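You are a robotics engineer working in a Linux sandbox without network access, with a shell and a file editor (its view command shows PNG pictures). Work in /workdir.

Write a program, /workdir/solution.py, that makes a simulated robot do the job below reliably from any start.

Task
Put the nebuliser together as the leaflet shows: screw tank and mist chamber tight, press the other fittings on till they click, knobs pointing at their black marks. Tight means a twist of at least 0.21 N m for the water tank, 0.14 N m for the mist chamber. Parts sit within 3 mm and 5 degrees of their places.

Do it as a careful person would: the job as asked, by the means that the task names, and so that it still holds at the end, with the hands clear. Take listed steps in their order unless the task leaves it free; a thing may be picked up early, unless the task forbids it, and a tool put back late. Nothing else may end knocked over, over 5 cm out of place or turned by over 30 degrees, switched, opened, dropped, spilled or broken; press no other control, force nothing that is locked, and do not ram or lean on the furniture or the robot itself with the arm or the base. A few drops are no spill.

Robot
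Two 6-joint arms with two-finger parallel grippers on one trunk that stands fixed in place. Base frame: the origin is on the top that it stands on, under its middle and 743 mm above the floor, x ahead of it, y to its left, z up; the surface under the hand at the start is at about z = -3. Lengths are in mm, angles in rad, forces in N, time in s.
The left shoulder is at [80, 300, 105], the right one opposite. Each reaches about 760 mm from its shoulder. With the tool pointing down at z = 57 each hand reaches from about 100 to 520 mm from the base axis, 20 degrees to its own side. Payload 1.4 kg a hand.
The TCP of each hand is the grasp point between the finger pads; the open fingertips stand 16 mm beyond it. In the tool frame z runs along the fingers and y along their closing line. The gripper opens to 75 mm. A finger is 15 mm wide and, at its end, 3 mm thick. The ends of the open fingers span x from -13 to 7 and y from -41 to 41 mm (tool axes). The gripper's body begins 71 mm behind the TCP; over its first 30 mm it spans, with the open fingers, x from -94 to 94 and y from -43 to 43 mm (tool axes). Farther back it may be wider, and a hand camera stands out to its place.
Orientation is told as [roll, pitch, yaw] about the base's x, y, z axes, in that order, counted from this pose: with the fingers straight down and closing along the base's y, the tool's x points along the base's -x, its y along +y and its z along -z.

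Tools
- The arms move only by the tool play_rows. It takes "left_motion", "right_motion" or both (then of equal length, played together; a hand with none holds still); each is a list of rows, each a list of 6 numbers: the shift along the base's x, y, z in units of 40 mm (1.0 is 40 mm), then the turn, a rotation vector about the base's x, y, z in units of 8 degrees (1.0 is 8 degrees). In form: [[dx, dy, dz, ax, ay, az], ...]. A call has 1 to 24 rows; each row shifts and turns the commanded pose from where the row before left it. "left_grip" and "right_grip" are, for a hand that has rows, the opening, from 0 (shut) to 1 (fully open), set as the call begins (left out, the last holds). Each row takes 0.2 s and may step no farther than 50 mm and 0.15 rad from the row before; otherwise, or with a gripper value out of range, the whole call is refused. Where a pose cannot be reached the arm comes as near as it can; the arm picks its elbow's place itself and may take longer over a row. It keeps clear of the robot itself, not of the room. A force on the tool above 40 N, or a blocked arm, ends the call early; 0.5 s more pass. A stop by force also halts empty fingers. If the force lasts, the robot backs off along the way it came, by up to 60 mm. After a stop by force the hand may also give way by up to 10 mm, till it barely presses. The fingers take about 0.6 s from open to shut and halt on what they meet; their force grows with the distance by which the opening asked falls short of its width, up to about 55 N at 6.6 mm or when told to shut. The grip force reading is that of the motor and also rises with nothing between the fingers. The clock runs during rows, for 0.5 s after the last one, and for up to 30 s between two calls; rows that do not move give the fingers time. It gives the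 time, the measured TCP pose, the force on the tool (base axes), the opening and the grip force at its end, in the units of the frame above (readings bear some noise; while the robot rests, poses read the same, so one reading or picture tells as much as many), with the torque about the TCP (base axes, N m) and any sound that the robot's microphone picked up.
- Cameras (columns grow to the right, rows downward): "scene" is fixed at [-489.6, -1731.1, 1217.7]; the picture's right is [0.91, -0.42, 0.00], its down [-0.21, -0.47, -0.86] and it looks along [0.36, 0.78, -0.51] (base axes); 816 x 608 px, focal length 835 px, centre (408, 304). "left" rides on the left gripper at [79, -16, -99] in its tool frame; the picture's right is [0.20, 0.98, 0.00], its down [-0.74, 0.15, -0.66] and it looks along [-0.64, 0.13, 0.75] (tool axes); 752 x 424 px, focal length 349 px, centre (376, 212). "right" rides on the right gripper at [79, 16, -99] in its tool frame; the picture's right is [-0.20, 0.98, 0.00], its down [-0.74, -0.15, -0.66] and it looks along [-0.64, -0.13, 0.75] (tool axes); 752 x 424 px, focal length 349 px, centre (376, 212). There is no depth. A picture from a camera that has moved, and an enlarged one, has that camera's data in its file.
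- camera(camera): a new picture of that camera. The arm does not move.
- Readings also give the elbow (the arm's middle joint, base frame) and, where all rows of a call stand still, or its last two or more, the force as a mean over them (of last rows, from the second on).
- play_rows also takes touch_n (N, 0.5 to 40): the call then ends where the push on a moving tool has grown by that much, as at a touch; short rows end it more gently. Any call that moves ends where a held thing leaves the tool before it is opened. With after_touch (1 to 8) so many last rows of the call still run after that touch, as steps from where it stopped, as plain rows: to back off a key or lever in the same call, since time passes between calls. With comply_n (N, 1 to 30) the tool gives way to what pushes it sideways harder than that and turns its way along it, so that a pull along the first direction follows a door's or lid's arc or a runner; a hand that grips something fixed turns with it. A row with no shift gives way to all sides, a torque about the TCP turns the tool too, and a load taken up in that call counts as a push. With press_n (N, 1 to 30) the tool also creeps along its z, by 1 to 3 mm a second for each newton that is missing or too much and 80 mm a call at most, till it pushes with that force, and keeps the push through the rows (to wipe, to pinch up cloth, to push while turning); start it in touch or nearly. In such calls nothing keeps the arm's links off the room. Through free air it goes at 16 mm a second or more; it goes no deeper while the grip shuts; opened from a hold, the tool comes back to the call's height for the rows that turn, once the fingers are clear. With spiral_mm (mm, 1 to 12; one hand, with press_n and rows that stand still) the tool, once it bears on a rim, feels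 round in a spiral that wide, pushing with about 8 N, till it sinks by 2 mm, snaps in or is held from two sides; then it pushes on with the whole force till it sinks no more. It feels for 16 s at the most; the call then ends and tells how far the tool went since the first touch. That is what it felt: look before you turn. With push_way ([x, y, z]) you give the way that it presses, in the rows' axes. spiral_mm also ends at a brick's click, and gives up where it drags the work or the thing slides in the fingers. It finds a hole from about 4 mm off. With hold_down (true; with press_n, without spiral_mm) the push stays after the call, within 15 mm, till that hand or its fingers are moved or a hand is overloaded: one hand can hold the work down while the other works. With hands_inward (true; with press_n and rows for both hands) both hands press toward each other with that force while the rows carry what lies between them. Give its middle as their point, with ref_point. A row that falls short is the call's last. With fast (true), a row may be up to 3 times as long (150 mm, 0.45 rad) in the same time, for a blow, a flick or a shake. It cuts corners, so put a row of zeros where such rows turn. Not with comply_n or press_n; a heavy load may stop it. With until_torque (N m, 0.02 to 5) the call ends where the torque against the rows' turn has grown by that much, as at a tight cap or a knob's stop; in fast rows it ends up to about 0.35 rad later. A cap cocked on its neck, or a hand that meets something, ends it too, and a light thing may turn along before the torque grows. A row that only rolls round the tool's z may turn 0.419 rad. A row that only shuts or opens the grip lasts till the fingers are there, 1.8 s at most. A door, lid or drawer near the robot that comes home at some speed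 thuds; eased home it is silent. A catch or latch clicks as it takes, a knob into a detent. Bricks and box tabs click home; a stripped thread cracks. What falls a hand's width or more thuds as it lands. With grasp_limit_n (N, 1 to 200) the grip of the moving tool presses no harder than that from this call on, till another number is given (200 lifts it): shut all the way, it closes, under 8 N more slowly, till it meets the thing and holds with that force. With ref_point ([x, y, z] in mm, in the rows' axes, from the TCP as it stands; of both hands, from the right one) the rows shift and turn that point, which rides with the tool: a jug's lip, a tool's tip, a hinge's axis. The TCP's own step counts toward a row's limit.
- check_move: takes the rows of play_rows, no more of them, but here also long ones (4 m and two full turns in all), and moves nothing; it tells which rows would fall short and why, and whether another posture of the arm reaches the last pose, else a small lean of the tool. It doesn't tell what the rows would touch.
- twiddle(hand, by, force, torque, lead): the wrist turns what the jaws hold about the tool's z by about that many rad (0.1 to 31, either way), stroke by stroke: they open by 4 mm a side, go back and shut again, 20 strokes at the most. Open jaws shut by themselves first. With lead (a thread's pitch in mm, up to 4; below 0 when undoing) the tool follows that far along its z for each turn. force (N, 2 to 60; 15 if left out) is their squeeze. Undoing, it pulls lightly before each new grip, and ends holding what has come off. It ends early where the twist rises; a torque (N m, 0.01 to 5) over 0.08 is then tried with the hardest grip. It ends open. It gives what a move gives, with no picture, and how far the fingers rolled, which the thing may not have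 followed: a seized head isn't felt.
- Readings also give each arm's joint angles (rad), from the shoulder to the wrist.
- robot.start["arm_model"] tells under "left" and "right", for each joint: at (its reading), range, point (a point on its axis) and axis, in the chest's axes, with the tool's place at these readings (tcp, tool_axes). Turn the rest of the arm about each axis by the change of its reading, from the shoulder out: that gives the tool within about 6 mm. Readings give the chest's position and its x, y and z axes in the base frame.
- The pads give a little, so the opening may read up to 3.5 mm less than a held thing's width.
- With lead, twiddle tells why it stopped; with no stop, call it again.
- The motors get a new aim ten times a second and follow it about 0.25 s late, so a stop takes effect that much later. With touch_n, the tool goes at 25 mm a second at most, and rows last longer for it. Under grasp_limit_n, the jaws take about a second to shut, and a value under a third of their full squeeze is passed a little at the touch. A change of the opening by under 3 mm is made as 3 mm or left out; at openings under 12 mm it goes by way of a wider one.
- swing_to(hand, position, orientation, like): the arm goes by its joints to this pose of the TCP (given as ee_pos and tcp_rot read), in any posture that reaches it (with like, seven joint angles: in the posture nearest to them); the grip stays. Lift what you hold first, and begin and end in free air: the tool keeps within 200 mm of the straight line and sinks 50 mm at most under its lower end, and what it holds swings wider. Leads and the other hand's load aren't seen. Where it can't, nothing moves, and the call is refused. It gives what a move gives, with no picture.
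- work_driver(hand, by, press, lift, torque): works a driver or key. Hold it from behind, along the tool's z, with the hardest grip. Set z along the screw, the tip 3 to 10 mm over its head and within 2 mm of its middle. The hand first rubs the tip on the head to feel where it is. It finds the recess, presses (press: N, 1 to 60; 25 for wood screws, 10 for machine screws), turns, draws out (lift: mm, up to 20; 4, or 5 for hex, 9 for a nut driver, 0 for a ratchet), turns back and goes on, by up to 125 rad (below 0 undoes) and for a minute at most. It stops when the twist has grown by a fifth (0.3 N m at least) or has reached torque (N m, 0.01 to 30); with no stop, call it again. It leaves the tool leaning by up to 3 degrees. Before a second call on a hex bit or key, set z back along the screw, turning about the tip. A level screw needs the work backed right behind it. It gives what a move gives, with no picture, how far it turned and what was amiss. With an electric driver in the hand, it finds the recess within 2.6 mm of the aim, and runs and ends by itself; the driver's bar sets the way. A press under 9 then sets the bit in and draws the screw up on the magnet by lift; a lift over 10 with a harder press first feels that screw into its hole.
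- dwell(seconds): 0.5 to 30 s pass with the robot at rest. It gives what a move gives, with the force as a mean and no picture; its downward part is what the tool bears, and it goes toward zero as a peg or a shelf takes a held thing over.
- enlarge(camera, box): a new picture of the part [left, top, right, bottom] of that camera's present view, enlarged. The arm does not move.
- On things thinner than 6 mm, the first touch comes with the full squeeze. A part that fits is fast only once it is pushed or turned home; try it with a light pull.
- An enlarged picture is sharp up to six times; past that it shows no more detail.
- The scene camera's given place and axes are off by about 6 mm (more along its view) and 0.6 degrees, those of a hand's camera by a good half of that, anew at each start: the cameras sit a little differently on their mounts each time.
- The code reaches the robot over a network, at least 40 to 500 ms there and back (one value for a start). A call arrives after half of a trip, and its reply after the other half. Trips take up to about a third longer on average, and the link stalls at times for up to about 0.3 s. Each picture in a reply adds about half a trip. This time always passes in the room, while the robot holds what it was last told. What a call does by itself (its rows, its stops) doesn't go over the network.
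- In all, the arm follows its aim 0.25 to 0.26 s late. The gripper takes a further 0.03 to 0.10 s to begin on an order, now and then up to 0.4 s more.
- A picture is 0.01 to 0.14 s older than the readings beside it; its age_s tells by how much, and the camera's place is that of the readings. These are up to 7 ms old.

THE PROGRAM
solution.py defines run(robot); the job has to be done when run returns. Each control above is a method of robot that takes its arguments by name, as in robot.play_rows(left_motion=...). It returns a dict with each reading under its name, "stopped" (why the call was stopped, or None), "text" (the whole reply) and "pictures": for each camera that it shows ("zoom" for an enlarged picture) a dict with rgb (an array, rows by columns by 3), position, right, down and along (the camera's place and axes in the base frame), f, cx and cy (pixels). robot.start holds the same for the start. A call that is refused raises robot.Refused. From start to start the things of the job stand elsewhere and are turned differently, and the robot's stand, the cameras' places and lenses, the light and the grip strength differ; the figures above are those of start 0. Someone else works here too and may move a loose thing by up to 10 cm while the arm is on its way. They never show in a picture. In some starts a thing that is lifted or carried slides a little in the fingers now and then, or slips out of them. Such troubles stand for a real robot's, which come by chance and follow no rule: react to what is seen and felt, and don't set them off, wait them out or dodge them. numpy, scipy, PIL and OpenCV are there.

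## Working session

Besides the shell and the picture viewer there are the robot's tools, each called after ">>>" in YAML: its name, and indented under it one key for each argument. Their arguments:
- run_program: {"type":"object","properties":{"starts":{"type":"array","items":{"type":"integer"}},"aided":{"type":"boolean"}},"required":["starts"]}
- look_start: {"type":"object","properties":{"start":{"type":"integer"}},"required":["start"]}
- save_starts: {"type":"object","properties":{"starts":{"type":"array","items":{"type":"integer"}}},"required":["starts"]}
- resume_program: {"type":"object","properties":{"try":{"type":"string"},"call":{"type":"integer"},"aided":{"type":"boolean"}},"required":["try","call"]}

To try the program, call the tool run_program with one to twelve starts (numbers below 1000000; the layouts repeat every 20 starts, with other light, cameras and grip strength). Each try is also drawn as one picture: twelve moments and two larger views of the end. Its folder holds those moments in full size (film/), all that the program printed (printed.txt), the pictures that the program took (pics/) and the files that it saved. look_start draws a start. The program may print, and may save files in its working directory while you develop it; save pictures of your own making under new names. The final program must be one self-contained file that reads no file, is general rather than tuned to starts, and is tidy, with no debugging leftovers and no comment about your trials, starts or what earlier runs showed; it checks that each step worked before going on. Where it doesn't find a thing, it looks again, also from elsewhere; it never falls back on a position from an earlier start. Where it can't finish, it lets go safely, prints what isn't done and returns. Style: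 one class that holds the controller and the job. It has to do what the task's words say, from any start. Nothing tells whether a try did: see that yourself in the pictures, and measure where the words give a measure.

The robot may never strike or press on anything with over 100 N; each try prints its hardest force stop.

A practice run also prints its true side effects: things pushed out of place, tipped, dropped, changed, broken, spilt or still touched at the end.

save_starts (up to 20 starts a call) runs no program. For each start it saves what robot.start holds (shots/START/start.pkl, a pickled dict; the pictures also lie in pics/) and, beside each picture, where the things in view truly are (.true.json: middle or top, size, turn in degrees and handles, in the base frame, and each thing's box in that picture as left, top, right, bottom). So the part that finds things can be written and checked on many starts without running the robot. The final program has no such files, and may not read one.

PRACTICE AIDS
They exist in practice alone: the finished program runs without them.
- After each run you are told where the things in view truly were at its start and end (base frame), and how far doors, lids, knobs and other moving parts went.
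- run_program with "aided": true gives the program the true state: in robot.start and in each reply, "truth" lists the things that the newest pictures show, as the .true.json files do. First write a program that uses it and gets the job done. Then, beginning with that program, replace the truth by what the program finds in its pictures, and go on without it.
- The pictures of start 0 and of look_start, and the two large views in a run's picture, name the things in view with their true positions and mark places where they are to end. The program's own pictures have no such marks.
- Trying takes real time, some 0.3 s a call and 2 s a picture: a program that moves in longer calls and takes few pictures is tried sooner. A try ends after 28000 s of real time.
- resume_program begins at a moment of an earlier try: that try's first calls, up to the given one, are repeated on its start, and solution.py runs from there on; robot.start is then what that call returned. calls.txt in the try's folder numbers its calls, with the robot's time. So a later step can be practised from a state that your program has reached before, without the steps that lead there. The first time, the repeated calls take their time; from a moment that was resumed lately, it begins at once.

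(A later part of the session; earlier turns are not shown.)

```bash
cd /workdir && cat src/e_parts.py src/f_belief.py
```

```text
# ---------------------------------------------------------------- the job's parts

FIRM = 50  # N of grip


def part(seat, way, mouth, width, hold, bulk, fit="click", keyed=False, twist=0.0, squeeze=FIRM):
    """seat: its place on the unit; way and mouth: how far above that it may first meet something, and where its
    close fit begins; width and hold: the breadth and height at which the fingers take it; bulk: the room it takes;
    twist: the N m that count as tight. Lengths are for a unit 230 mm long; the true size is measured."""
    return SimpleNamespace(seat=np.array(seat, float), way=way, mouth=mouth, width=width, hold=hold, bulk=bulk, fit=fit,
                           keyed=keyed, twist=twist, squeeze=squeeze, height=max(prism[6] for prism in bulk),
                           radius=max(np.hypot(*prism[:2]) + np.hypot(*prism[2:4]) + prism[4] for prism in bulk))


def post(radius, bottom, top, x=0, y=0):
    return x, y, 0, 0, radius, bottom, top


PARTS = {  # in the leaflet's order
    "water tank": part((-64, 0, 50), 12, 12, 56, 17, [post(28, 0, 42)], "screw", twist=0.21),
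    "dose cup": part((-64, 0, 66), 26, 7, 44.5, 32, [post(25.7, 0, 28), post(22.3, 0, 38)], "rest", squeeze=12),
    "mist baffle": part((-64, 0, 69), 35, 7, 12, 39, [post(15, 0, 33), post(6, 0, 54)], "rest"),
    "mist chamber": part((-64, 0, 82), 41, 11.5, 59.5, 7, [post(29.8, 0, 37), post(20, 0, 45), post(11, 0, 64)],
                         "screw", twist=0.14),
    "air filter": part((12, 30, 50), 14, 8, 28, 17, [post(14, 0, 28)], "rest", squeeze=6),
    "battery pack": part((76, 30, 50), 18, 17, 26, 26, [(0, 0, 22, 10, 3, 0, 50)], keyed=True),
    "filter cover": part((12, 30, 50), 28, 12, 44, 10, [post(22, 0, 32)]),
    "timer knob": part((12, -34, 50.3), 11, 10, 28, 4.5, [post(14, 0, 18)], keyed=True),
    "mist knob": part((76, -34, 50.3), 11, 10, 28, 4.5, [post(14, 0, 18)], keyed=True),
    "pleated tube": part((-64, 0, 132), 14, 13, 29.4, 17, [post(14.7, 0, 31), post(11, 0, 45)]),
    "mouthpiece": part((-64, 0, 164), 13, 12, 29.4, 6, [post(14.7, 0, 32.5), (0, -20, 11, 14, 2, 15, 32)],
                       keyed=True),
}
UNIT_BULK = [(0, 0, 93, 46, 22, 0, 50), post(33, 0, 62, -64), post(18, 0, 64, 12, 30), (76, 30, 28, 16, 1, 0, 68),
             post(4, 0, 62, 12, -34), post(4, 0, 62, 76, -34)]
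TRUNK = [post(45, 0, 600)]
TRAY_FLOOR, TRAY_RIM = 3.9, 17
TIP = 17.4  # from the TCP down to the tips of leaning fingers
YAWS, TILTS = np.radians(np.arange(0, 360, 7.5)), np.radians(np.arange(5, 51, 5))
GRASP_AXES = np.array([[pose(axes=tool_axes(yaw, tilt)) for tilt in TILTS] for yaw in YAWS])
LOOSE_HEIGHT = 72  # nothing that lies about is taller
LOOKOUTS = [(300, 50, 0), (300, 300, 0), (300, 250, -1.2), (300, 450, 0), (220, 180, -0.6), (420, 200, 0.5),
            (260, 450, 0.8), (200, 0, 0), (190, 330, -1.4)]  # where the left hand looks (x, y) and how it is turned
STANCES = [(260, 0, 0.35, NEARLY_SHUT), (230, 0.7, 0.2, FULL_OPENING),
           (230, -0.7, 0.5, 35)]  # for looks at the unit: distance, turn, tilt and opening of the hand
FINGERS = ("finger+", "finger-")
GAZE = np.array([0, -0.2, 0.98])  # the direction in which a hand's camera sees past the fingers

# Doubts about a pose: shifts along x, y and z, then turns about them (for the unit: x, y and its turn).
STANDING = [5, 5, 0.7, 0.004, 0.004, 0.1]
GRASPED = [1.5, 1.5, 1, 0.04, 0.04, 0.04]
SLID = [3, 3, 4, 0.1, 0.1, 0.1]
FITTED = [0.4, 0.4, 1.5, 0.01, 0.01, 0.05]
UNIT_TOUCHED, UNIT_PUSHED, UNIT_FOUND = [0.7, 0.7, 0.008], [6, 6, 0.06], [20, 20, 0.1]


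class Setback(Exception):
    """A step didn't work."""


class Assembler:
    """Keeps a Kalman estimate of the arms' errors and the things' places, and does the job with it."""

    def __init__(self, robot):
        self.robot = robot
        self.reading = robot.start
        self.arms = {hand: arm_from(robot.start, hand) for hand in HANDS}
        self.motors = {hand: self.read_motors(hand) for hand in HANDS}
        self.command = dict(self.motors)
        self.band = {hand: np.array([-STICKING, STICKING]) for hand in HANDS}  # the leads at which the joints move
        self.slack = {hand: np.zeros(6) for hand in HANDS}
        self.spots = []  # places where a part has stood, so that another can be put down there
        self.heard = ""
        self.fast = set()  # the parts that were felt or heard to go home
        self.random = np.random.default_rng(0)
        self.start_afresh()

    def start_afresh(self):
        """Drops all that was learnt from pictures."""
        self.anchors = {}  # thing: (what carries it, its pose on that)
        self.missing = {"unit", *PARTS}
        doubts = {"size": [0.05], "table": [6], "unit": UNIT_FOUND}
        for hand in HANDS:
            doubts.update({(hand, "zero"): [0.025, 0.025, 0.025, 0.03, 0.03, 0.045],
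                           (hand, "sag"): [1e-5, 0.004, 0.004, 0.015, 0.015, 1e-5],
                           (hand, "play"): PLAY,
                           (hand, "base"): [6, 6, 3, 0.012, 0.012, 0.002],
                           (hand, "mount"): [3, 3, 6, 0.005, 0.005, 0.005]})
        doubts.update({name: [1] * 6 for name in PARTS})
        ends = np.cumsum([len(doubt) for doubt in doubts.values()])
        self.slots = {key: np.arange(end - len(doubts[key]), end) for key, end in zip(doubts, ends)}
        self.state = np.zeros(ends[-1])
        self.covariance = np.diag(np.concatenate(list(doubts.values())) ** 2)

    def call(self, control, **arguments):
        try:
            reply = getattr(self.robot, control)(**arguments)
        except self.robot.Refused as refusal:
            raise Setback(f"{control} was refused ({refusal})")
        self.heard += "".join(line for line in reply["text"].splitlines() if line.startswith("heard"))
        return reply

    # ------------------------------------------------------------ what is believed

    @property
    def size(self):
        return 1 + self.state[0]

    @property
    def table(self):
        return self.state[1]

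    def read_motors(self, hand):
        axes = Rotation.from_euler("xyz", self.reading[hand + "_tcp_rot"]).as_matrix() @ FINGERS_DOWN
        joints = np.array(self.reading[hand + "_joint angles"])[JOINTS]
        return refined(self.arms[hand], joints, pose(self.reading[hand + "_ee_pos"], axes), JOINT_NOISE)

    def joints(self, hand):
        return self.motors[hand] + self.slack[hand]

    def opening(self, hand):
        return self.reading[hand + "_gripper_width"]

    def footing(self, hand, state):
        """How the arm's base stands against where it is told to."""
        base = self.arms[hand].points[0]
        return pose(base) @ nudge(state[self.slots[hand, "base"]]) @ pose(-base)

    def joint_errors(self, hand, joints, state):
        points, axes, tool = joint_lines(self.arms[hand], joints)
        lever = (tool[..., :3, :] @ [-44, 0, -120, 1])[..., None, :] - points
        weight = (axes[..., 1] * lever[..., 0] - axes[..., 0] * lever[..., 1]) / 100
        zero, sag, play = (state[self.slots[hand, key]] for key in ("zero", "sag", "play"))
        return zero + sag * weight + play

    def tool(self, hand, joints=None, state=None):
        """Where the tool truly is at these joint readings."""
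        joints = self.joints(hand) if joints is None else joints
        state = self.state if state is None else state
        return self.footing(hand, state) @ forward(self.arms[hand], joints + self.joint_errors(hand, joints, state))

    def posture(self, hand, tools):
        """The joint readings at which the tool truly has these poses."""
        true = backward(self.arms[hand], inverse(self.footing(hand, self.state)) @ tools)
        return true - self.joint_errors(hand, true - self.joint_errors(hand, true, self.state), self.state)

    def frame(self, name, state=None):
        """The pose of the table, a hand, the unit or a part."""
        state = self.state if state is None else state
        if name == "table":
            return pose(state[1] * UP)
        if name in HANDS:
            return self.tool(name, state=state)
        carrier, anchor = self.anchors[name]
        error = state[self.slots[name]]
        return self.frame(carrier, state) @ anchor @ nudge([*error[:2], 0, 0, 0, error[2]] if name == "unit" else error)

    def seat(self, name):
        return self.frame("unit") @ pose(self.size * PARTS[name].seat)

    def carried_by(self, carrier):
        return [name for name in PARTS if name in self.anchors and self.anchors[name][0] == carrier]

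    def forget(self, key, doubt):
        slot = self.slots[key]
        self.state[slot] = self.covariance[slot] = self.covariance[:, slot] = 0
        self.doubt(key, doubt)

    def doubt(self, key, doubt):
        slot = self.slots[key]
        if key in PARTS and not PARTS[key].keyed:
            doubt = [*doubt[:5], 1e-4]
        self.covariance[slot, slot] += np.square(doubt)

    def believe(self, name, carrier, frame, doubt):
        """From now on the thing is taken to ride with the carrier, about at this pose."""
        self.anchors[name] = (carrier, inverse(self.frame(carrier)) @ frame)
        self.forget(name, doubt)

    # ------------------------------------------------------------ seeing

    def viewpoint(self, camera, state=None):
        state = self.state if state is None else state
        return self.tool(camera, state=state) @ self.arms[camera].mount @ nudge(state[self.slots[camera, "mount"]])

    def picture(self, camera, points=None):
        """A new view, enlarged round the given points of the room."""
        if points is None:
            shot = self.call("camera", camera=camera)["pictures"][camera]
        else:
            whole = self.robot.start["pictures"][camera]
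            extent = np.array(whole["rgb"].shape[1::-1])
            seen = apply(inverse(self.viewpoint(camera)), points)
            pixels = np.clip(extent / 2 + whole["f"] * seen[:, :2] / np.maximum(seen[:, 2:], 20), 0, extent)
            half = max((np.ptp(pixels, axis=0) / extent).max(), 1 / 6) * extent / 2
            middle = np.clip((pixels.min(0) + pixels.max(0)) / 2, half, extent - half)
            box = [int(round(value)) for value in (*(middle - half), *(middle + half))]
            shot = self.call("enlarge", camera=camera, box=box)["pictures"]["zoom"]
        view = develop(shot)
        view.camera = camera
        arm = self.arms[camera]
        self.motors[camera] = refined(arm, self.motors[camera], view.told @ inverse(arm.mount), JOINT_NOISE / 5)
        return view

    def squash(self, name):
        """How the fingers have flattened a soft part."""
        hand, anchor = self.anchors[name]
        if hand not in HANDS or PARTS[name].squeeze == FIRM:
            return pose()
        loss = max(1 - (self.opening(hand) + 0.4) / (PARTS[name].width * self.size), 0)
        return pose(axes=np.eye(3) - min(loss, 0.5) * np.outer(anchor[1, :3], anchor[1, :3]))

    def in_view(self, camera, names, state):
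        """The things' poses in the camera's frame, with their size."""
        eye = inverse(self.viewpoint(camera, state))
        frames = []
        for name in names:
            if isinstance(name, tuple):
                hand, piece = name
                side = {"finger+": 0.5, "finger-": -0.5, "palm": 0}[piece]
                frames.append(eye @ self.tool(hand, state=state) @ pose([0, side * self.opening(hand), 0]))
            else:
                frames.append(eye @ self.frame(name, state) @ self.squash(name) * ([1 + state[0]] * 3 + [1]))
        return np.array(frames)

    def scenery(self, camera):
        """Everything known that may show, or hide something, in that camera's view."""
        return [name for name in self.anchors if name not in self.missing] + [(camera, piece) for piece in (*FINGERS, "palm")]

    def match(self, view, names):
        """Fits the things' edges to the view. Gives how well they fit (0 to 1) and the estimate that follows."""
        camera = view.camera
        keys = ["size", "table", "unit"] + [name for name in names if name in PARTS]
        hands = {camera} | {self.anchors[name][0] for name in names if name in PARTS}
        keys += [key for key in self.slots if isinstance(key, tuple) and key[0] in hands]
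        active = np.concatenate([self.slots[key] for key in keys])
        root = np.linalg.cholesky(self.covariance[np.ix_(active, active)] + 1e-12 * np.eye(len(active)))
        gain = np.linalg.solve(root, self.covariance[active]).T
        start = self.in_view(camera, names, self.state)
        slopes = np.array([self.in_view(camera, names, self.state + 1e-4 * column) - start for column in gain.T]) / 1e-4
        modes, strength = np.linalg.svd((slopes * [50, 50, 50, 1]).reshape(len(active), -1), full_matrices=False)[:2]
        modes = modes[:, strength > 0.005]
        gain, slopes = gain @ modes, np.tensordot(modes.T, slopes, 1)
        everything = names + [name for name in self.scenery(camera) if name not in names]
        meshes = shapes_of(everything)

        def edges_at(guess, level, gap):
            frames = self.in_view(camera, everything, self.state + gain @ guess)
            return visible_edges(level, meshes, frames, range(len(names)), gap)

        fit = fit_edges(view, edges_at, slopes)
        learnt = gain @ (np.eye(len(fit.guess)) - np.linalg.inv(fit.certainty)) @ gain.T
        return SimpleNamespace(quality=fit.quality * (norm(fit.guess) < 7), state=self.state + gain @ fit.guess,
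                               covariance=self.covariance - learnt, surprise=norm(fit.guess), edges=fit.edges)

    def fit(self, view, names, shift=None, enough=GOOD_FIT):
        """Learns from the view where the things are. False if they aren't about where they were believed.

        `shift` tells how far the first of them may have gone unnoticed."""
        match = self.match(view, names)
        if shift is not None:
            known = self.covariance.copy()
            self.doubt(names[0], shift)
            shifted, self.covariance = self.match(view, names), known
            if shifted.quality > match.quality + 0.03:
                match = shifted
        if match.quality < enough:
            return False
        self.state, self.covariance = match.state, match.covariance
        return True

    def close_up(self, hand, name, margin):
        """A view of a part, enlarged to that many mm round it."""
        radius, top = PARTS[name].radius * self.size + margin, PARTS[name].height * self.size
        points = [(radius * np.cos(angle), radius * np.sin(angle), z)
                  for angle in np.arange(8) * np.pi / 4 for z in (-margin, top + margin / 2)]
        return self.picture(hand, apply(self.frame(name), points))

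    def group(self, name):
        return [name] + self.carried_by(name)
```

```bash
cd /workdir && cat src/g_motion.py src/h_find.py
```

```text
    # ------------------------------------------------------------ moving

    def take_over(self, hand):
        """Commands the pose that the arm has, so that later rows count from a known one."""
        self.command[hand] = self.motors[hand]
        tool = forward(self.arms[hand], self.command[hand])
        angles = Rotation.from_matrix(tool[:3, :3] @ FINGERS_DOWN).as_euler("xyz")
        with suppress(Setback):
            self.reading = self.call("swing_to", hand=hand, position=tool[:3, 3].tolist(), orientation=angles.tolist(),
                                     like=self.reading[hand + "_joint angles"])
        self.motors[hand] = self.read_motors(hand)

    def play(self, hand, commands, opening=None, **options):
        """Commands the postures, one a row. False if the robot stopped on the way."""
        arm = self.arms[hand]
        if np.isnan(commands).any():
            raise Setback("a place is out of reach")
        if opening is not None:
            options[hand + "_grip"] = float(np.clip(opening / FULL_OPENING, 0, 1))
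        commands = in_short_steps(arm, np.vstack([self.command[hand], commands]))
        for first in range(0, len(commands) - 1, 24):
            some = commands[first:first + 25]
            shifts, turns = steps_between(forward(arm, some))
            options[hand + "_motion"] = np.c_[shifts / 40, np.degrees(turns) / 8].tolist()
            self.reading = self.call("play_rows", **options)
            self.command[hand], self.motors[hand] = some[-1], self.read_motors(hand)
            if self.reading["stopped"] or "out of reach" in self.reading["text"]:
                self.take_over(hand)
                return False
        return True

    def drive(self, hand, path, pace=30, opening=None, press=None, **options):
        """Leads the arm through the postures, commanding ahead of them by what its friction holds back.

        In touch with something, `press` is the force with which the tool bears down meanwhile."""
        arm, band = self.arms[hand], self.band[hand]
        if np.isnan(path).any():
            raise Setback("a place is out of reach")
        path = paced(arm, np.vstack([self.joints(hand), path]), pace)
        wake = path.copy()
        for row in range(1, len(path)):
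            wake[row] = np.clip(wake[row - 1], path[row] - 0.006, path[row] + 0.006)
        heading = np.sign(path - wake) * np.clip(abs(path - wake) / 0.0012 - 0.5, 0, 1)
        commands = path + band.mean(0) + heading * (np.ptp(band, axis=0) / 2 + BACKLASH)
        commands += strain(arm, path, -(press or 0) * UP) - (1 - abs(heading)) * self.slack[hand]
        done = self.play(hand, np.vstack([commands[1:], commands[-1]]), opening, **options)
        after, far = self.motors[hand], np.ptp(path, axis=0) > 0.015
        self.slack[hand] = np.clip(np.where(far, wake[-1] - path[-1], path[0] - after), -BACKLASH, BACKLASH)
        if done and press is None and pace < 20:
            telling = (path[-1] - wake[-1]) * [[-1], [1]] > STICKING / 3
            band += 0.6 * telling * np.clip(self.command[hand] - after - band, -STICKING / 2, STICKING / 2)
        self.shake(hand, np.ptp(path, axis=0).max())
        return done

    def move(self, hand, path, pace=30, **options):
        if not self.drive(hand, path, pace, **options):
            raise Setback(f"the {hand} arm was stopped ({self.reading['stopped'] or 'out of reach'})")

    def shake(self, hand, angle):
        """What was known of the joints' play fades as they move."""
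        slot, kept = self.slots[hand, "play"], 0.9 * np.exp(-angle / 0.4)
        self.state[slot] *= kept
        self.covariance[slot] *= kept
        self.covariance[:, slot] *= kept
        self.doubt((hand, "play"), PLAY * np.sqrt(1 - kept ** 2))

    def slide(self, hand, tool, pace=12, **options):
        """Moves the tool straight to a pose."""
        self.move(hand, self.posture(hand, blend(self.tool(hand), tool, 8)), pace, **options)

    def settle(self, hand, tool, within=0.7):
        """Brings the tool close to a pose. A short run-up, always from the same side, gets past the friction."""
        goal, above = self.posture(hand, np.array([tool, raised(tool, 4)]))
        run_up = np.where(above - goal < -0.001, -1, 1) * np.maximum(abs(above - goal), 0.8 * STICKING + BACKLASH)
        for _ in range(4):
            if separation(self.tool(hand), tool) < within:
                break
            self.move(hand, [goal + run_up], 3)
            self.move(hand, [goal], 1.2)

    def grip(self, hand, opening, squeeze=200):
        self.play(hand, np.tile(self.command[hand], (4 if opening else 8, 1)), opening, grasp_limit_n=squeeze)

    def distances(self, points, without=()):
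        """How far points are from the robot's trunk and the things that stand on the table."""
        nearest = np.minimum(bulk_distance(points, TRUNK), 60)
        for name, (carrier, _) in self.anchors.items():
            if name not in without and name not in self.missing and carrier not in HANDS:
                local = apply(inverse(self.frame(name)), points) / self.size
                near = norm(local, axis=-1) < (200 if name == "unit" else 110)
                bulk = UNIT_BULK if name == "unit" else PARTS[name].bulk
                nearest[near] = np.minimum(nearest[near], self.size * bulk_distance(local[near], bulk))
        return nearest

    def headroom(self, hand, tools, opening):
        """How far the hand and what it holds are, at each tool pose, from all that may stand about."""
        balls = hand_balls(self.arms[hand], opening)
        for name in self.carried_by(hand):
            points = apply(inverse(self.tool(hand)) @ self.frame(name), SHAPES[name].points[::7] * self.size)
            balls = np.vstack([balls, np.c_[points, np.ones(len(points))]])
        points, top = placed(tools, balls[:, :3]), LOOSE_HEIGHT
        if "unit" in self.missing:
            top = max([top] + [self.size * (PARTS[name].seat[2] + PARTS[name].height) for name in self.carried_by("unit")])
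        return (np.minimum(self.distances(points), points[..., 2] - self.table - top) - balls[:, 3]).min(1)

    def travel(self, hand, tool, opening=None):
        """Takes the hand to a pose by a way that leads over everything, the arm drawn in while it swings."""
        arm, other, start = self.arms[hand], other_hand(hand), self.tool(hand)
        if norm(blend(start, tool, 6)[:, :2, 3] - self.tool(other)[:2, 3], axis=1).min() < 330:
            self.park(other)
        best = (-np.inf, None)
        for lift in (0, 25, 50, 80, 120, 170):
            level = max(start[2, 3], tool[2, 3]) + lift - 25
            up, down = (self.posture(hand, blend(end, raised(end, max(level - end[2, 3], 0) * bool(lift)), 2))
                        for end in (start, tool))
            middle = self.tool(hand, (up[-1] + down[-1]) / 2)
            reach = (middle[:3, 3] - arm.points[0]) * [1, 1, 0]
            if abs(up[-1, 0] - down[-1, 0]) > 0.3:
                middle[:3, 3] += reach * (np.clip(norm(reach), 230, 340) / norm(reach) - 1)
            stops = np.array([self.joints(hand), *up, self.posture(hand, middle), *down[::-1], self.posture(hand, tool)])
            stops = np.clip(stops[~np.isnan(stops).any(1)], *(arm.limits.T + [[0.03], [-0.03]]))
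            path = paced(arm, stops, 25)
            tools = self.tool(hand, path)
            room = self.headroom(hand, tools, max(self.opening(hand), opening or 0))
            gone, left = (norm(tools[:, :2, 3] - end[:2, 3], axis=1) for end in (start, tool))
            lack = (room - np.minimum(18, np.minimum(room[0] + gone / 2, room[-1] + left / 2) - 3)).min()
            lack = min(lack, 200 * leeway(arm, path[1:]).min())
            if lack > best[0]:
                best = (lack, stops[1:])
            if lack >= 0:
                break
        self.move(hand, best[1], opening=opening)

    def park(self, hand):
        base = self.arms[hand].points[0]
        tool = pose([*base[:2], self.table + 200], rot_z(np.sign(base[1]) * 0.9)) @ pose([240, 0, 0], tool_axes(0, 0.4))
        if separation(self.tool(hand), tool) > 25:
            self.travel(hand, tool)

    def outlook(self, hand, target, distance, yaw=0.0, tilt=0.2):
        """A pose within reach from which the hand's camera sees the target clear of the fingers."""
        arm = self.arms[hand]
        bearing = np.arctan2(*(target - arm.points[0])[1::-1])
        choices = np.array(list(product(distance * np.linspace(0.7, 1.7, 11), np.arange(-0.2, 1, 0.1), np.arange(-6, 7) / 4)))
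        tools = np.array([pose(target, tool_axes(bearing + turn, lean)) @ pose(-apply(arm.mount, far * GAZE))
                          for far, lean, turn in choices])
        cost = norm((choices - [distance, tilt, yaw]) / [distance, 1, 3], axis=1)
        cost += 10 * (self.headroom(hand, tools, FULL_OPENING) < 20) + 100 * (leeway(arm, self.posture(hand, tools)) < 0.06)
        cost += 5 * (np.minimum(tools[:, 0, 3], (tools @ arm.mount)[:, 0, 3]) < arm.points[1, 0] + 30)
        return tools[cost.argmin()]

    # ------------------------------------------------------------ finding things

    def sightings(self, view, name):
        """Poses at which the view may show the thing standing on the table, the likeliest first."""
        eye, whole = inverse(self.viewpoint(view.camera)), name == "unit"
        half, step = (80, 8) if whole else (60, 4)
        middles = np.mgrid[90 + half:540:2 * half, -600:601:2 * half, 0:1].reshape(3, -1).T + self.floor(name) * UP
        seen = apply(eye, middles)
        shown = inside(view, project(view, seen), -view.f * half / np.maximum(seen[:, 2:], 1))
        shown &= (seen[:, 2] > 80) & (norm(seen, axis=1) < 540)
        if not shown.any():
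            return []
        level = shrunk(view, round(step / 2 * view.f / np.median(seen[shown, 2])))
        rate = scanner(level, self.hidden(level, view.camera))
        meshes = [SHAPES[thing] for thing in self.group(name)]
        mounted = np.array([pose()] + [pose(PARTS[thing].seat) for thing in self.carried_by(name)])
        shifts = np.mgrid[-half:half + 1:step, -half:half + 1:step, 0:1].reshape(3, -1).T
        yaws = YAWS if whole else YAWS[::2] if PARTS[name].keyed and "knob" not in name else [0]
        growths = (0.9, 1, 1.1) if self.covariance[0, 0] > 0.02 ** 2 else [1]
        found, best = [], []
        for middle, yaw in product(middles[shown], yaws):
            frame = eye @ pose(middle, self.size * rot_z(yaw))
            edges = visible_edges(level, meshes, frame @ mounted, range(len(meshes)), 1.5, -1000)
            spokes = edges.point - frame[:3, 3]
            for growth in growths:
                edges.point = frame[:3, 3] + growth * spokes
                scores = rate(edges, shifts @ eye[:3, :3].T)
                found.append((scores.max(), pose(middle + shifts[scores.argmax()], rot_z(yaw))))
        for score, frame in sorted(found, key=lambda sighting: -sighting[0]):
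            if score > 0.35 and len(best) < 5 and all(separation(frame, other) > 25 for other in best):
                if whole or self.distances(apply(frame, [10 * UP]), [name])[0] > 10:
                    best.append(frame)
        return best

    def floor(self, name):
        return self.table + TRAY_FLOOR * (name != "unit")

    def hidden(self, view, hand):
        """The pixels that the hand's own fingers cover."""
        own = [(hand, piece) for piece in (*FINGERS, "palm")]
        mask = np.zeros(view.rgb.shape[:2], np.uint8)
        for corners in stage(view, shapes_of(own), self.in_view(hand, own, self.state)).corners:
            cv2.fillConvexPoly(mask, np.int32(corners), 1)
        return mask

    def share_shown(self, view, name):
        """How much of a thing's edges lie within the view and are hidden by nothing."""
        names = [name] + [other for other in self.scenery(view.camera) if other not in self.group(name)]
        meshes, frames = shapes_of(names), self.in_view(view.camera, names, self.state)
        alone = visible_edges(view, meshes[:1], frames[:1], [0], 4, -1000)
        return len(visible_edges(view, meshes, frames, [0], 4).body) / (len(alone.body) + 1)

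    def marking(self, view, name, turn):
        """How well (-1 to 1) the view shows the part's mark where this turn puts it; 0 if it then faces away."""
        mesh = SHAPES[name]
        frame = self.in_view(view.camera, [name], self.state)[0] @ pose(axes=rot_z(turn))
        points = apply(frame, np.linspace(*MARKS[name][:2], 12))
        if unit_length(points[0]) @ frame[:3, :3] @ MARKS[name][2] > -0.15:
            return 0
        seen = looks(sample(view.rgb, project(view, points)[None]))
        return (hue_match(seen, mesh.paint[-1]) - hue_match(seen, mesh.paint[0])).mean()

    def examine(self, hand, name):
        """Takes a close look at a part that stands somewhere. True if it is there, and its turn is plain."""
        view = self.close_up(hand, name, 25)
        if name in MARKS:
            if not self.fit(view, [name], STANDING, GOOD_FIT - 0.1):
                return False
            turns = YAWS if "knob" in name else [0, np.pi]
            scores = np.array([self.marking(view, name, turn) for turn in turns])
            if np.ptp(scores) < 0.4:
                return False
            turn = np.angle(np.exp(10 * scores) @ np.exp(1j * np.array(turns)))
            self.believe(name, self.anchors[name][0], self.frame(name) @ pose(axes=rot_z(turn)), STANDING)
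        return self.fit(view, [name], STANDING)

    def detect(self, view, name):
        """Looks for a missing thing all over the view. True if it is found."""
        known = self.state.copy(), self.covariance.copy(), dict(self.anchors)
        for frame in self.sightings(view, name):
            self.believe(name, "table", frame, UNIT_FOUND if name == "unit" else STANDING)
            if name == "unit":
                found = self.fit(view, self.group(name), None, GOOD_FIT + 0.1) and self.share_shown(view, name) > 0.55
            else:
                found = (self.fit(view, [name], None, GOOD_FIT - 0.05) and self.share_shown(view, name) > 0.75
                         and self.examine(view.camera, name))
            if found:
                self.missing.discard(name)
                return True
            self.state, self.covariance, self.anchors = (value.copy() for value in known)
        return False

    def look_from(self, hand, target, distance, yaw=0.0, tilt=0.2, opening=NEARLY_SHUT):
        self.travel(hand, self.outlook(hand, target, distance, yaw, tilt), None if self.carried_by(hand) else opening)

    def search(self, names):
        """Looks over the table from one place after another till none of the things is missing."""
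        for (x, y, yaw), (hand, side) in product(LOOKOUTS, zip(HANDS, (1, -1))):
            if self.missing.intersection(names):
                self.look_from(hand, np.array([x, side * y, self.table]), 330, side * yaw, 0)
                view = self.picture(hand)
                for name in names:
                    if name in self.missing:
                        self.detect(view, name)
        if self.missing.intersection(names):
            raise Setback("not found: " + ", ".join(sorted(self.missing.intersection(names))))

    def locate(self, name):
        """Looks at where a thing was last, and searches for it if it is gone."""
        for _ in range(3):
            self.search([name])
            place = apply(self.frame(name), (50 if name == "unit" else 15) * UP)
            hand = HANDS[int(place[1] < 0)]
            for yaw in (0, -np.sign(place[1]) * 0.8):
                self.look_from(hand, place, 280 if name == "unit" else 220, yaw, 0.1)
                if name == "unit" and self.fit(self.picture(hand), self.group(name), UNIT_PUSHED):
                    return
                if name != "unit" and self.examine(hand, name):
                    return
            self.missing.add(name)
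            self.detect(self.picture(hand), name)
        raise Setback(f"the {name} can't be made out")

    def calibrate(self):
        """Learns the arms' errors from seeing the fingers and the unit from several sides.

        The last look is from where the first was. False if the unit hasn't stayed in its place."""
        looks_at = [(hand, *stance) for hand in HANDS for stance in STANCES]
        fitted = []
        for hand, *stance in looks_at + looks_at[:1]:
            self.look_from(hand, apply(self.frame("unit"), 50 * UP), *stance)
            view = self.picture(hand)
            self.fit(view, [(hand, finger) for finger in FINGERS])
            fitted.append(self.fit(view, ["unit"], None, GOOD_FIT + 0.1))
        return fitted[0] and fitted[-1] and fitted.count(False) < 2

    def survey(self):
        """Finds everything."""
        for _ in range(4):
            self.start_afresh()
            self.search(["unit"])
            if self.calibrate():
                break
        else:
            raise Setback("the unit can't be made out")
        self.search(list(PARTS))
        self.spots = [self.frame(name)[:3, 3] for name in PARTS if name != "pleated tube"]
```

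```bash
cd /workdir && cat src/i_job.py
```

```text
    # ------------------------------------------------------------ choosing grasps

    def grasps(self, name):
        """Tool poses in the part's frame, by yaw and tilt, and its width at each yaw (0 where it can't be held)."""
        part = PARTS[name]
        widths = np.full(len(YAWS), part.width * self.size)
        if name == "battery pack":
            widths = self.size * np.select([abs(np.sin(YAWS)) < 0.01, abs(np.cos(YAWS)) < 0.01], [26, 50])
        if name == "mouthpiece":
            widths *= abs(np.cos(YAWS)) < 0.15
        return raised(GRASP_AXES, part.hold * self.size + TIP), widths

    def withdrawn(self, name, tools):
        """Grasping poses drawn back till the fingertips are above the part."""
        depth = (PARTS[name].height - PARTS[name].hold) * self.size + 8
        result = tools.copy()
        result[..., :3, 3] += depth * tools[..., :3, 2] / tools[..., 2:3, 2]
        return result

    def room(self, hand, name, tools, opening):
        """How far the hand at work on a part is, at each tool pose, from everything else."""
        balls = hand_balls(self.arms[hand], min(opening, FULL_OPENING))
        points = placed(tools, balls[:, :3])
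        over_rim = np.where(balls[:, 2] < -30, points[..., 2] - self.table - TRAY_RIM, np.inf)
        return (np.minimum(self.distances(points, [name]), over_rim) - balls[:, 3] + 8 * (balls[:, 2] > 5)).min(-1)

    def awkwardness(self, name, frame, gap, lift):
        """For each hand and grasp on the part at this pose: how cramped the arm and the opened fingers are."""
        grasps, widths = self.grasps(name)
        tools = frame @ grasps
        stages, costs = np.array([tools, self.withdrawn(name, tools), raised(tools, lift)]), []
        for hand in HANDS:
            joints = self.posture(hand, stages)
            spare, room = leeway(self.arms[hand], joints).min(0), np.zeros(tools.shape[:2])
            for width in np.unique(widths[widths > 0]):
                some = (spare > 0.04) & (widths == width)[:, None]
                room[some] = self.room(hand, name, stages[:, some], width + gap).min(0)
            cost = (4 / np.maximum(room, 0.1)) ** 2 + (0.08 / np.maximum(spare, 0.01)) ** 2
            cost += ((TILTS - 0.3) / 0.5) ** 2 + (joints[0, ..., 5] / 2) ** 2
            costs.append(np.where((room > 1) & (spare > 0.04), cost, np.inf))
        return np.array(costs)

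    def leg(self, name, take, put, goal):
        """The easiest way to carry a part to a pose, given the awkwardness at both ends."""
        grasps, widths = self.grasps(name)
        same_grasp = np.where(np.eye(len(YAWS)) + (not PARTS[name].keyed), 0, np.inf)[..., None]
        total = take[:, :, None] + put[:, None] + same_grasp
        hand, first, second, tilt = np.unravel_index(total.argmin(), total.shape)
        return SimpleNamespace(cost=total.min(), hand=HANDS[hand], grasp=grasps[first, tilt], width=widths[first],
                               goal=goal, spin=pose(axes=rot_z(YAWS[second] - YAWS[first])))

    def free_places(self, name):
        """Poses at which the part can be put down."""
        return [pose(spot, rot_z(yaw)) for spot in self.spots for yaw in YAWS[::4]
                if self.distances(spot[None] + 10 * UP, [name])[0] > PARTS[name].radius * self.size + 3]

    def plan(self, name):
        """The next leg of a part's way: to its seat (no goal), or to where it can be taken anew."""
        take = self.awkwardness(name, self.frame(name), 20, 50)
        put = self.awkwardness(name, self.seat(name), 10, PARTS[name].way * self.size + 15)
        legs = [self.leg(name, take, put, None)]
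        if legs[0].cost > 4:
            for place in self.free_places(name):
                there = self.awkwardness(name, place, 20, 50)
                legs.append(self.leg(name, take, there, place))
                legs[-1].cost += 3 + 1.5 * self.leg(name, there, put, None).cost
        best = min(legs, key=lambda leg: leg.cost)
        if best.cost == np.inf:
            raise Setback(f"no hand can bring the {name} to its place")
        return best

    # ------------------------------------------------------------ carrying

    def tool_for(self, hand, name, frame):
        """The tool's pose that brings the held part to that pose."""
        return frame @ inverse(self.frame(name)) @ self.tool(hand)

    def off_seat(self, name):
        return inverse(self.seat(name)) @ self.frame(name)

    def engaged(self, name):
        """Whether the part has entered its seat."""
        x, y, z = self.off_seat(name)[:3, 3]
        return np.hypot(x, y) < 8 and z < PARTS[name].mouth * self.size - 3.5

    def close_on(self, hand, name, width):
        self.grip(hand, 0, PARTS[name].squeeze)
        if not width - 9 < self.opening(hand) < width + 3:
            self.let_go(hand, name, width + 20)
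            raise Setback(f"the fingers missed the {name}")

    def grasp(self, name, leg):
        hand = leg.hand
        self.travel(hand, self.withdrawn(name, self.frame(name) @ leg.grasp), leg.width + 20)
        if not self.fit(self.close_up(hand, name, 15), [name], STANDING):
            raise Setback(f"the {name} isn't where it was")
        tool = self.frame(name) @ leg.grasp
        self.settle(hand, self.withdrawn(name, tool), 4)
        self.slide(hand, tool)
        self.settle(hand, tool, 1.2)
        self.close_on(hand, name, leg.width)
        self.believe(name, hand, self.frame(name), GRASPED)

    def look_at_load(self, hand, name, view):
        if not self.fit(view, [name], SLID):
            raise Setback(f"the {name} doesn't sit in the fingers as it did")

    def let_go(self, hand, name, opening):
        self.drive(hand, [self.joints(hand)], press=0)
        self.grip(hand, opening)
        if self.opening(hand) < min(opening, FULL_OPENING) - 5:
            self.grip(hand, max(self.opening(hand) - 4, 1))  # fingers that are spread against something would drag it
        self.slide(hand, self.withdrawn(name, self.tool(hand)))

    def put_down(self, hand, name, place):
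        self.travel(hand, self.tool_for(hand, name, raised(place, 25)))
        self.fit(self.close_up(hand, name, 15), [name], SLID)
        self.slide(hand, self.tool_for(hand, name, raised(place, -1)), 6, press=3)
        self.believe(name, "table", place, STANDING)
        self.let_go(hand, name, self.opening(hand) + 20)

    def line_up(self, hand, name, offset):
        """Brings the held part just over its seat, by sight of both."""
        for turn in range(5):
            view = self.close_up(hand, name, 30) if turn else self.picture(hand)
            self.look_at_load(hand, name, view)
            if not self.fit(view, self.group("unit"), None if turn else UNIT_PUSHED):
                raise Setback("the unit isn't where it was")
            goal = raised(self.seat(name) @ offset, PARTS[name].way * self.size + 4)
            if turn and separation(self.frame(name), raised(goal, self.frame(name)[2, 3] - goal[2, 3])) < 0.6 + 0.2 * turn:
                return
            self.settle(hand, self.tool_for(hand, name, goal))

    # ------------------------------------------------------------ fastening

    def bear_down(self, hand, line, force):
        """Pushes straight down with the tool near the upright through `line`, jiggling so that nothing binds."""
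        arm, place = self.arms[hand], self.tool(hand)[:3, 3]
        joints = self.posture(hand, pose(place + (line[:3, 3] - place) * [0.4, 0.4, 0], line[:3, :3])) - self.slack[hand]
        sideways = 3 * np.array([(0, 0), (1, 0), (0, 1), (-1, 0), (0, -1), (0.5, 0), (0, 0), (0, 0)])
        return self.play(hand, joints + strain(arm, joints, np.c_[sideways, np.full(len(sideways), -force)]))

    def insert(self, hand, name, spin):
        """Brings the held part into the mouth of its seat; where it lands on the rim, it is lined up anew."""
        part = PARTS[name]

        def over_seat(height, aside=(0, 0)):
            return self.tool_for(hand, name, self.seat(name) @ pose([*aside, height * self.size]) @ spin)

        self.travel(hand, over_seat(part.way + 15))
        for aside in ((0, 0), (0, 0), (0, 1.5), (0, -1.5), (1.5, 0), (-1.5, 0)):
            self.line_up(hand, name, pose([*aside, 0]) @ spin)
            self.slide(hand, over_seat(part.mouth - 6, aside), 3, press=2)
            self.note('down', hand, name, 2)
            for force in (5, 9):
                if not self.engaged(name):
                    self.bear_down(hand, over_seat(0, aside), force)
                    self.note('in', hand, name, force)
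            if self.engaged(name):
                return
            self.slide(hand, over_seat(part.way + 10))
        raise Setback(f"the {name} doesn't go in")

    def press_home(self, hand, name, line):
        """Presses harder and harder. True if the part clicked."""
        for force in (8, 14, 19, 24, 28, 32):
            if "snap" in self.heard or "click" in self.heard or not self.bear_down(hand, line, force):
                break
            self.note('press', hand, name, force)
        return "snap" in self.heard or "click" in self.heard

    def fasten(self, hand, name, spin):
        """Brings a part that has entered its seat home. True if it is fast as far as can be felt and heard."""
        line = self.tool_for(hand, name, self.seat(name) @ spin)
        if PARTS[name].fit == "click":
            return self.press_home(hand, name, line)
        if self.off_seat(name)[2, 3] > 3:
            self.bear_down(hand, line, 5)
        return PARTS[name].fit == "rest" or self.screw(hand, name)

    def screw(self, hand, name):
        """Turns the held part clockwise about its own axis, stroke by stroke. True once it is tight."""
        arm, width = self.arms[hand], PARTS[name].width * self.size
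        axis, first, thread = pose(self.seat(name)[:3, 3] * [1, 1, 0]), self.tool(hand), self.off_seat(name)[2, 3]
        turned_by, easy = 0.0, False

        def arc(angles):
            level = raised(first, -min(0.55 * turned_by, thread))
            return np.array([axis @ pose(axes=rot_z(angle)) @ inverse(axis) @ level for angle in angles])

        def angle_now():
            return turn_of(self.tool(hand)[:3, :3] @ first[:3, :3].T)[2]

        def sweep(angle, pace, **options):
            return self.drive(hand, self.posture(hand, arc(np.linspace(angle_now(), angle, 24)[1:])), pace, **options)

        angles = np.linspace(-2.5, 2.5, 51)
        cramped = self.room(hand, name, arc(angles), width + 12) < 4
        blocked = angles[cramped | (leeway(arm, self.posture(hand, arc(angles))) < 0.08)]
        low, high = blocked[blocked < -0.15].max(initial=-2.5) + 0.1, blocked[blocked > 0.15].min(initial=2.5) - 0.1
        while turned_by < 18:
            if angle_now() < low + 0.1:
                self.drive(hand, [self.joints(hand)], press=0)
                self.grip(hand, width + 12)
                sweep(high if easy else min(high, low + 1.0), 30)
                self.settle(hand, arc([angle_now()])[0], 1.2)
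                self.close_on(hand, name, width)
                easy = False
            before = angle_now()
            if easy:
                done = sweep(max(low, before - 0.62), 9, press=5, until_torque=0.15)
            else:
                done = sweep(before - 0.08, 9, press=5)  # the soft wrist gives 0.8 N m at most for so short a turn
            gained, twist = before - angle_now(), self.reading[hand + "_torque"][2]
            turned_by += max(gained, 0.02)
            self.note('turn %.3f %s' % (gained, easy), hand, name, np.degrees(turned_by))
            if done and gained < 0.018 and twist > PARTS[name].twist + 0.25:
                return True
            easy = done and twist < 0.22
        return False

    def attempt(self, name):
        """Takes the part one leg on its way. True if it is then fitted."""
        part = PARTS[name]
        self.locate(name)
        leg, entered = self.plan(name), self.engaged(name)
        hand, self.heard = leg.hand, ""
        self.grasp(name, leg)
        if entered:
            leg.spin = pose(axes=rot_z(0 if part.keyed else turn_of(self.off_seat(name)[:3, :3])[2]))
        else:
            self.slide(hand, raised(self.tool(hand), 40))
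            self.look_at_load(hand, name, self.close_up(hand, name, 15))
            if leg.goal is not None:
                self.put_down(hand, name, leg.goal @ leg.spin)
                return False
            self.insert(hand, name, leg.spin)
        fast = self.fasten(hand, name, leg.spin)
        self.believe(name, "unit", self.seat(name), FITTED)
        self.doubt("unit", UNIT_TOUCHED)
        self.let_go(hand, name, leg.width + 10)
        view = self.close_up(hand, name, 30)
        self.fit(view, [other for other in self.group("unit") if other != name], UNIT_PUSHED)
        seen = self.fit(view, [name], SLID)
        return fast and seen and norm(self.off_seat(name)[:3, 3]) < 3

    def free_hands(self):
        """Puts down what is still held and lifts both hands clear."""
        for hand in HANDS:
            self.drive(hand, [self.joints(hand)], press=0)
            for name in self.carried_by(hand):
                if self.opening(hand) < 2.5:
                    del self.anchors[name]
                    continue
                places = self.free_places(name)
                tools = self.tool_for(hand, name, np.array(places))
                spare = np.minimum(leeway(self.arms[hand], self.posture(hand, np.array([tools, raised(tools, 30)]))).min(0),
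                                   self.room(hand, name, tools, self.opening(hand) + 20) / 50)
                self.put_down(hand, name, places[spare.argmax()])

    def fit_part(self, name):
        for _ in range(7):
            try:
                if self.attempt(name):
                    return
            except Setback as setback:
                print(f"{name}: {setback}; trying again")
                self.free_hands()
                self.locate("unit")
        raise Setback(f"the {name} can't be fitted")

    def assemble(self):
        to_do = list(PARTS)
        try:
            for hand in HANDS:
                self.take_over(hand)
            self.survey()
            while to_do:
                self.fit_part(to_do[0])
                to_do.pop(0)
        except Setback as setback:
            print(f"Stopped: {setback}. Not fitted: {', '.join(to_do)}.")
        self.free_hands()
        for hand in HANDS:
            self.park(hand)


def run(robot):
    Assembler(robot).assemble()
```

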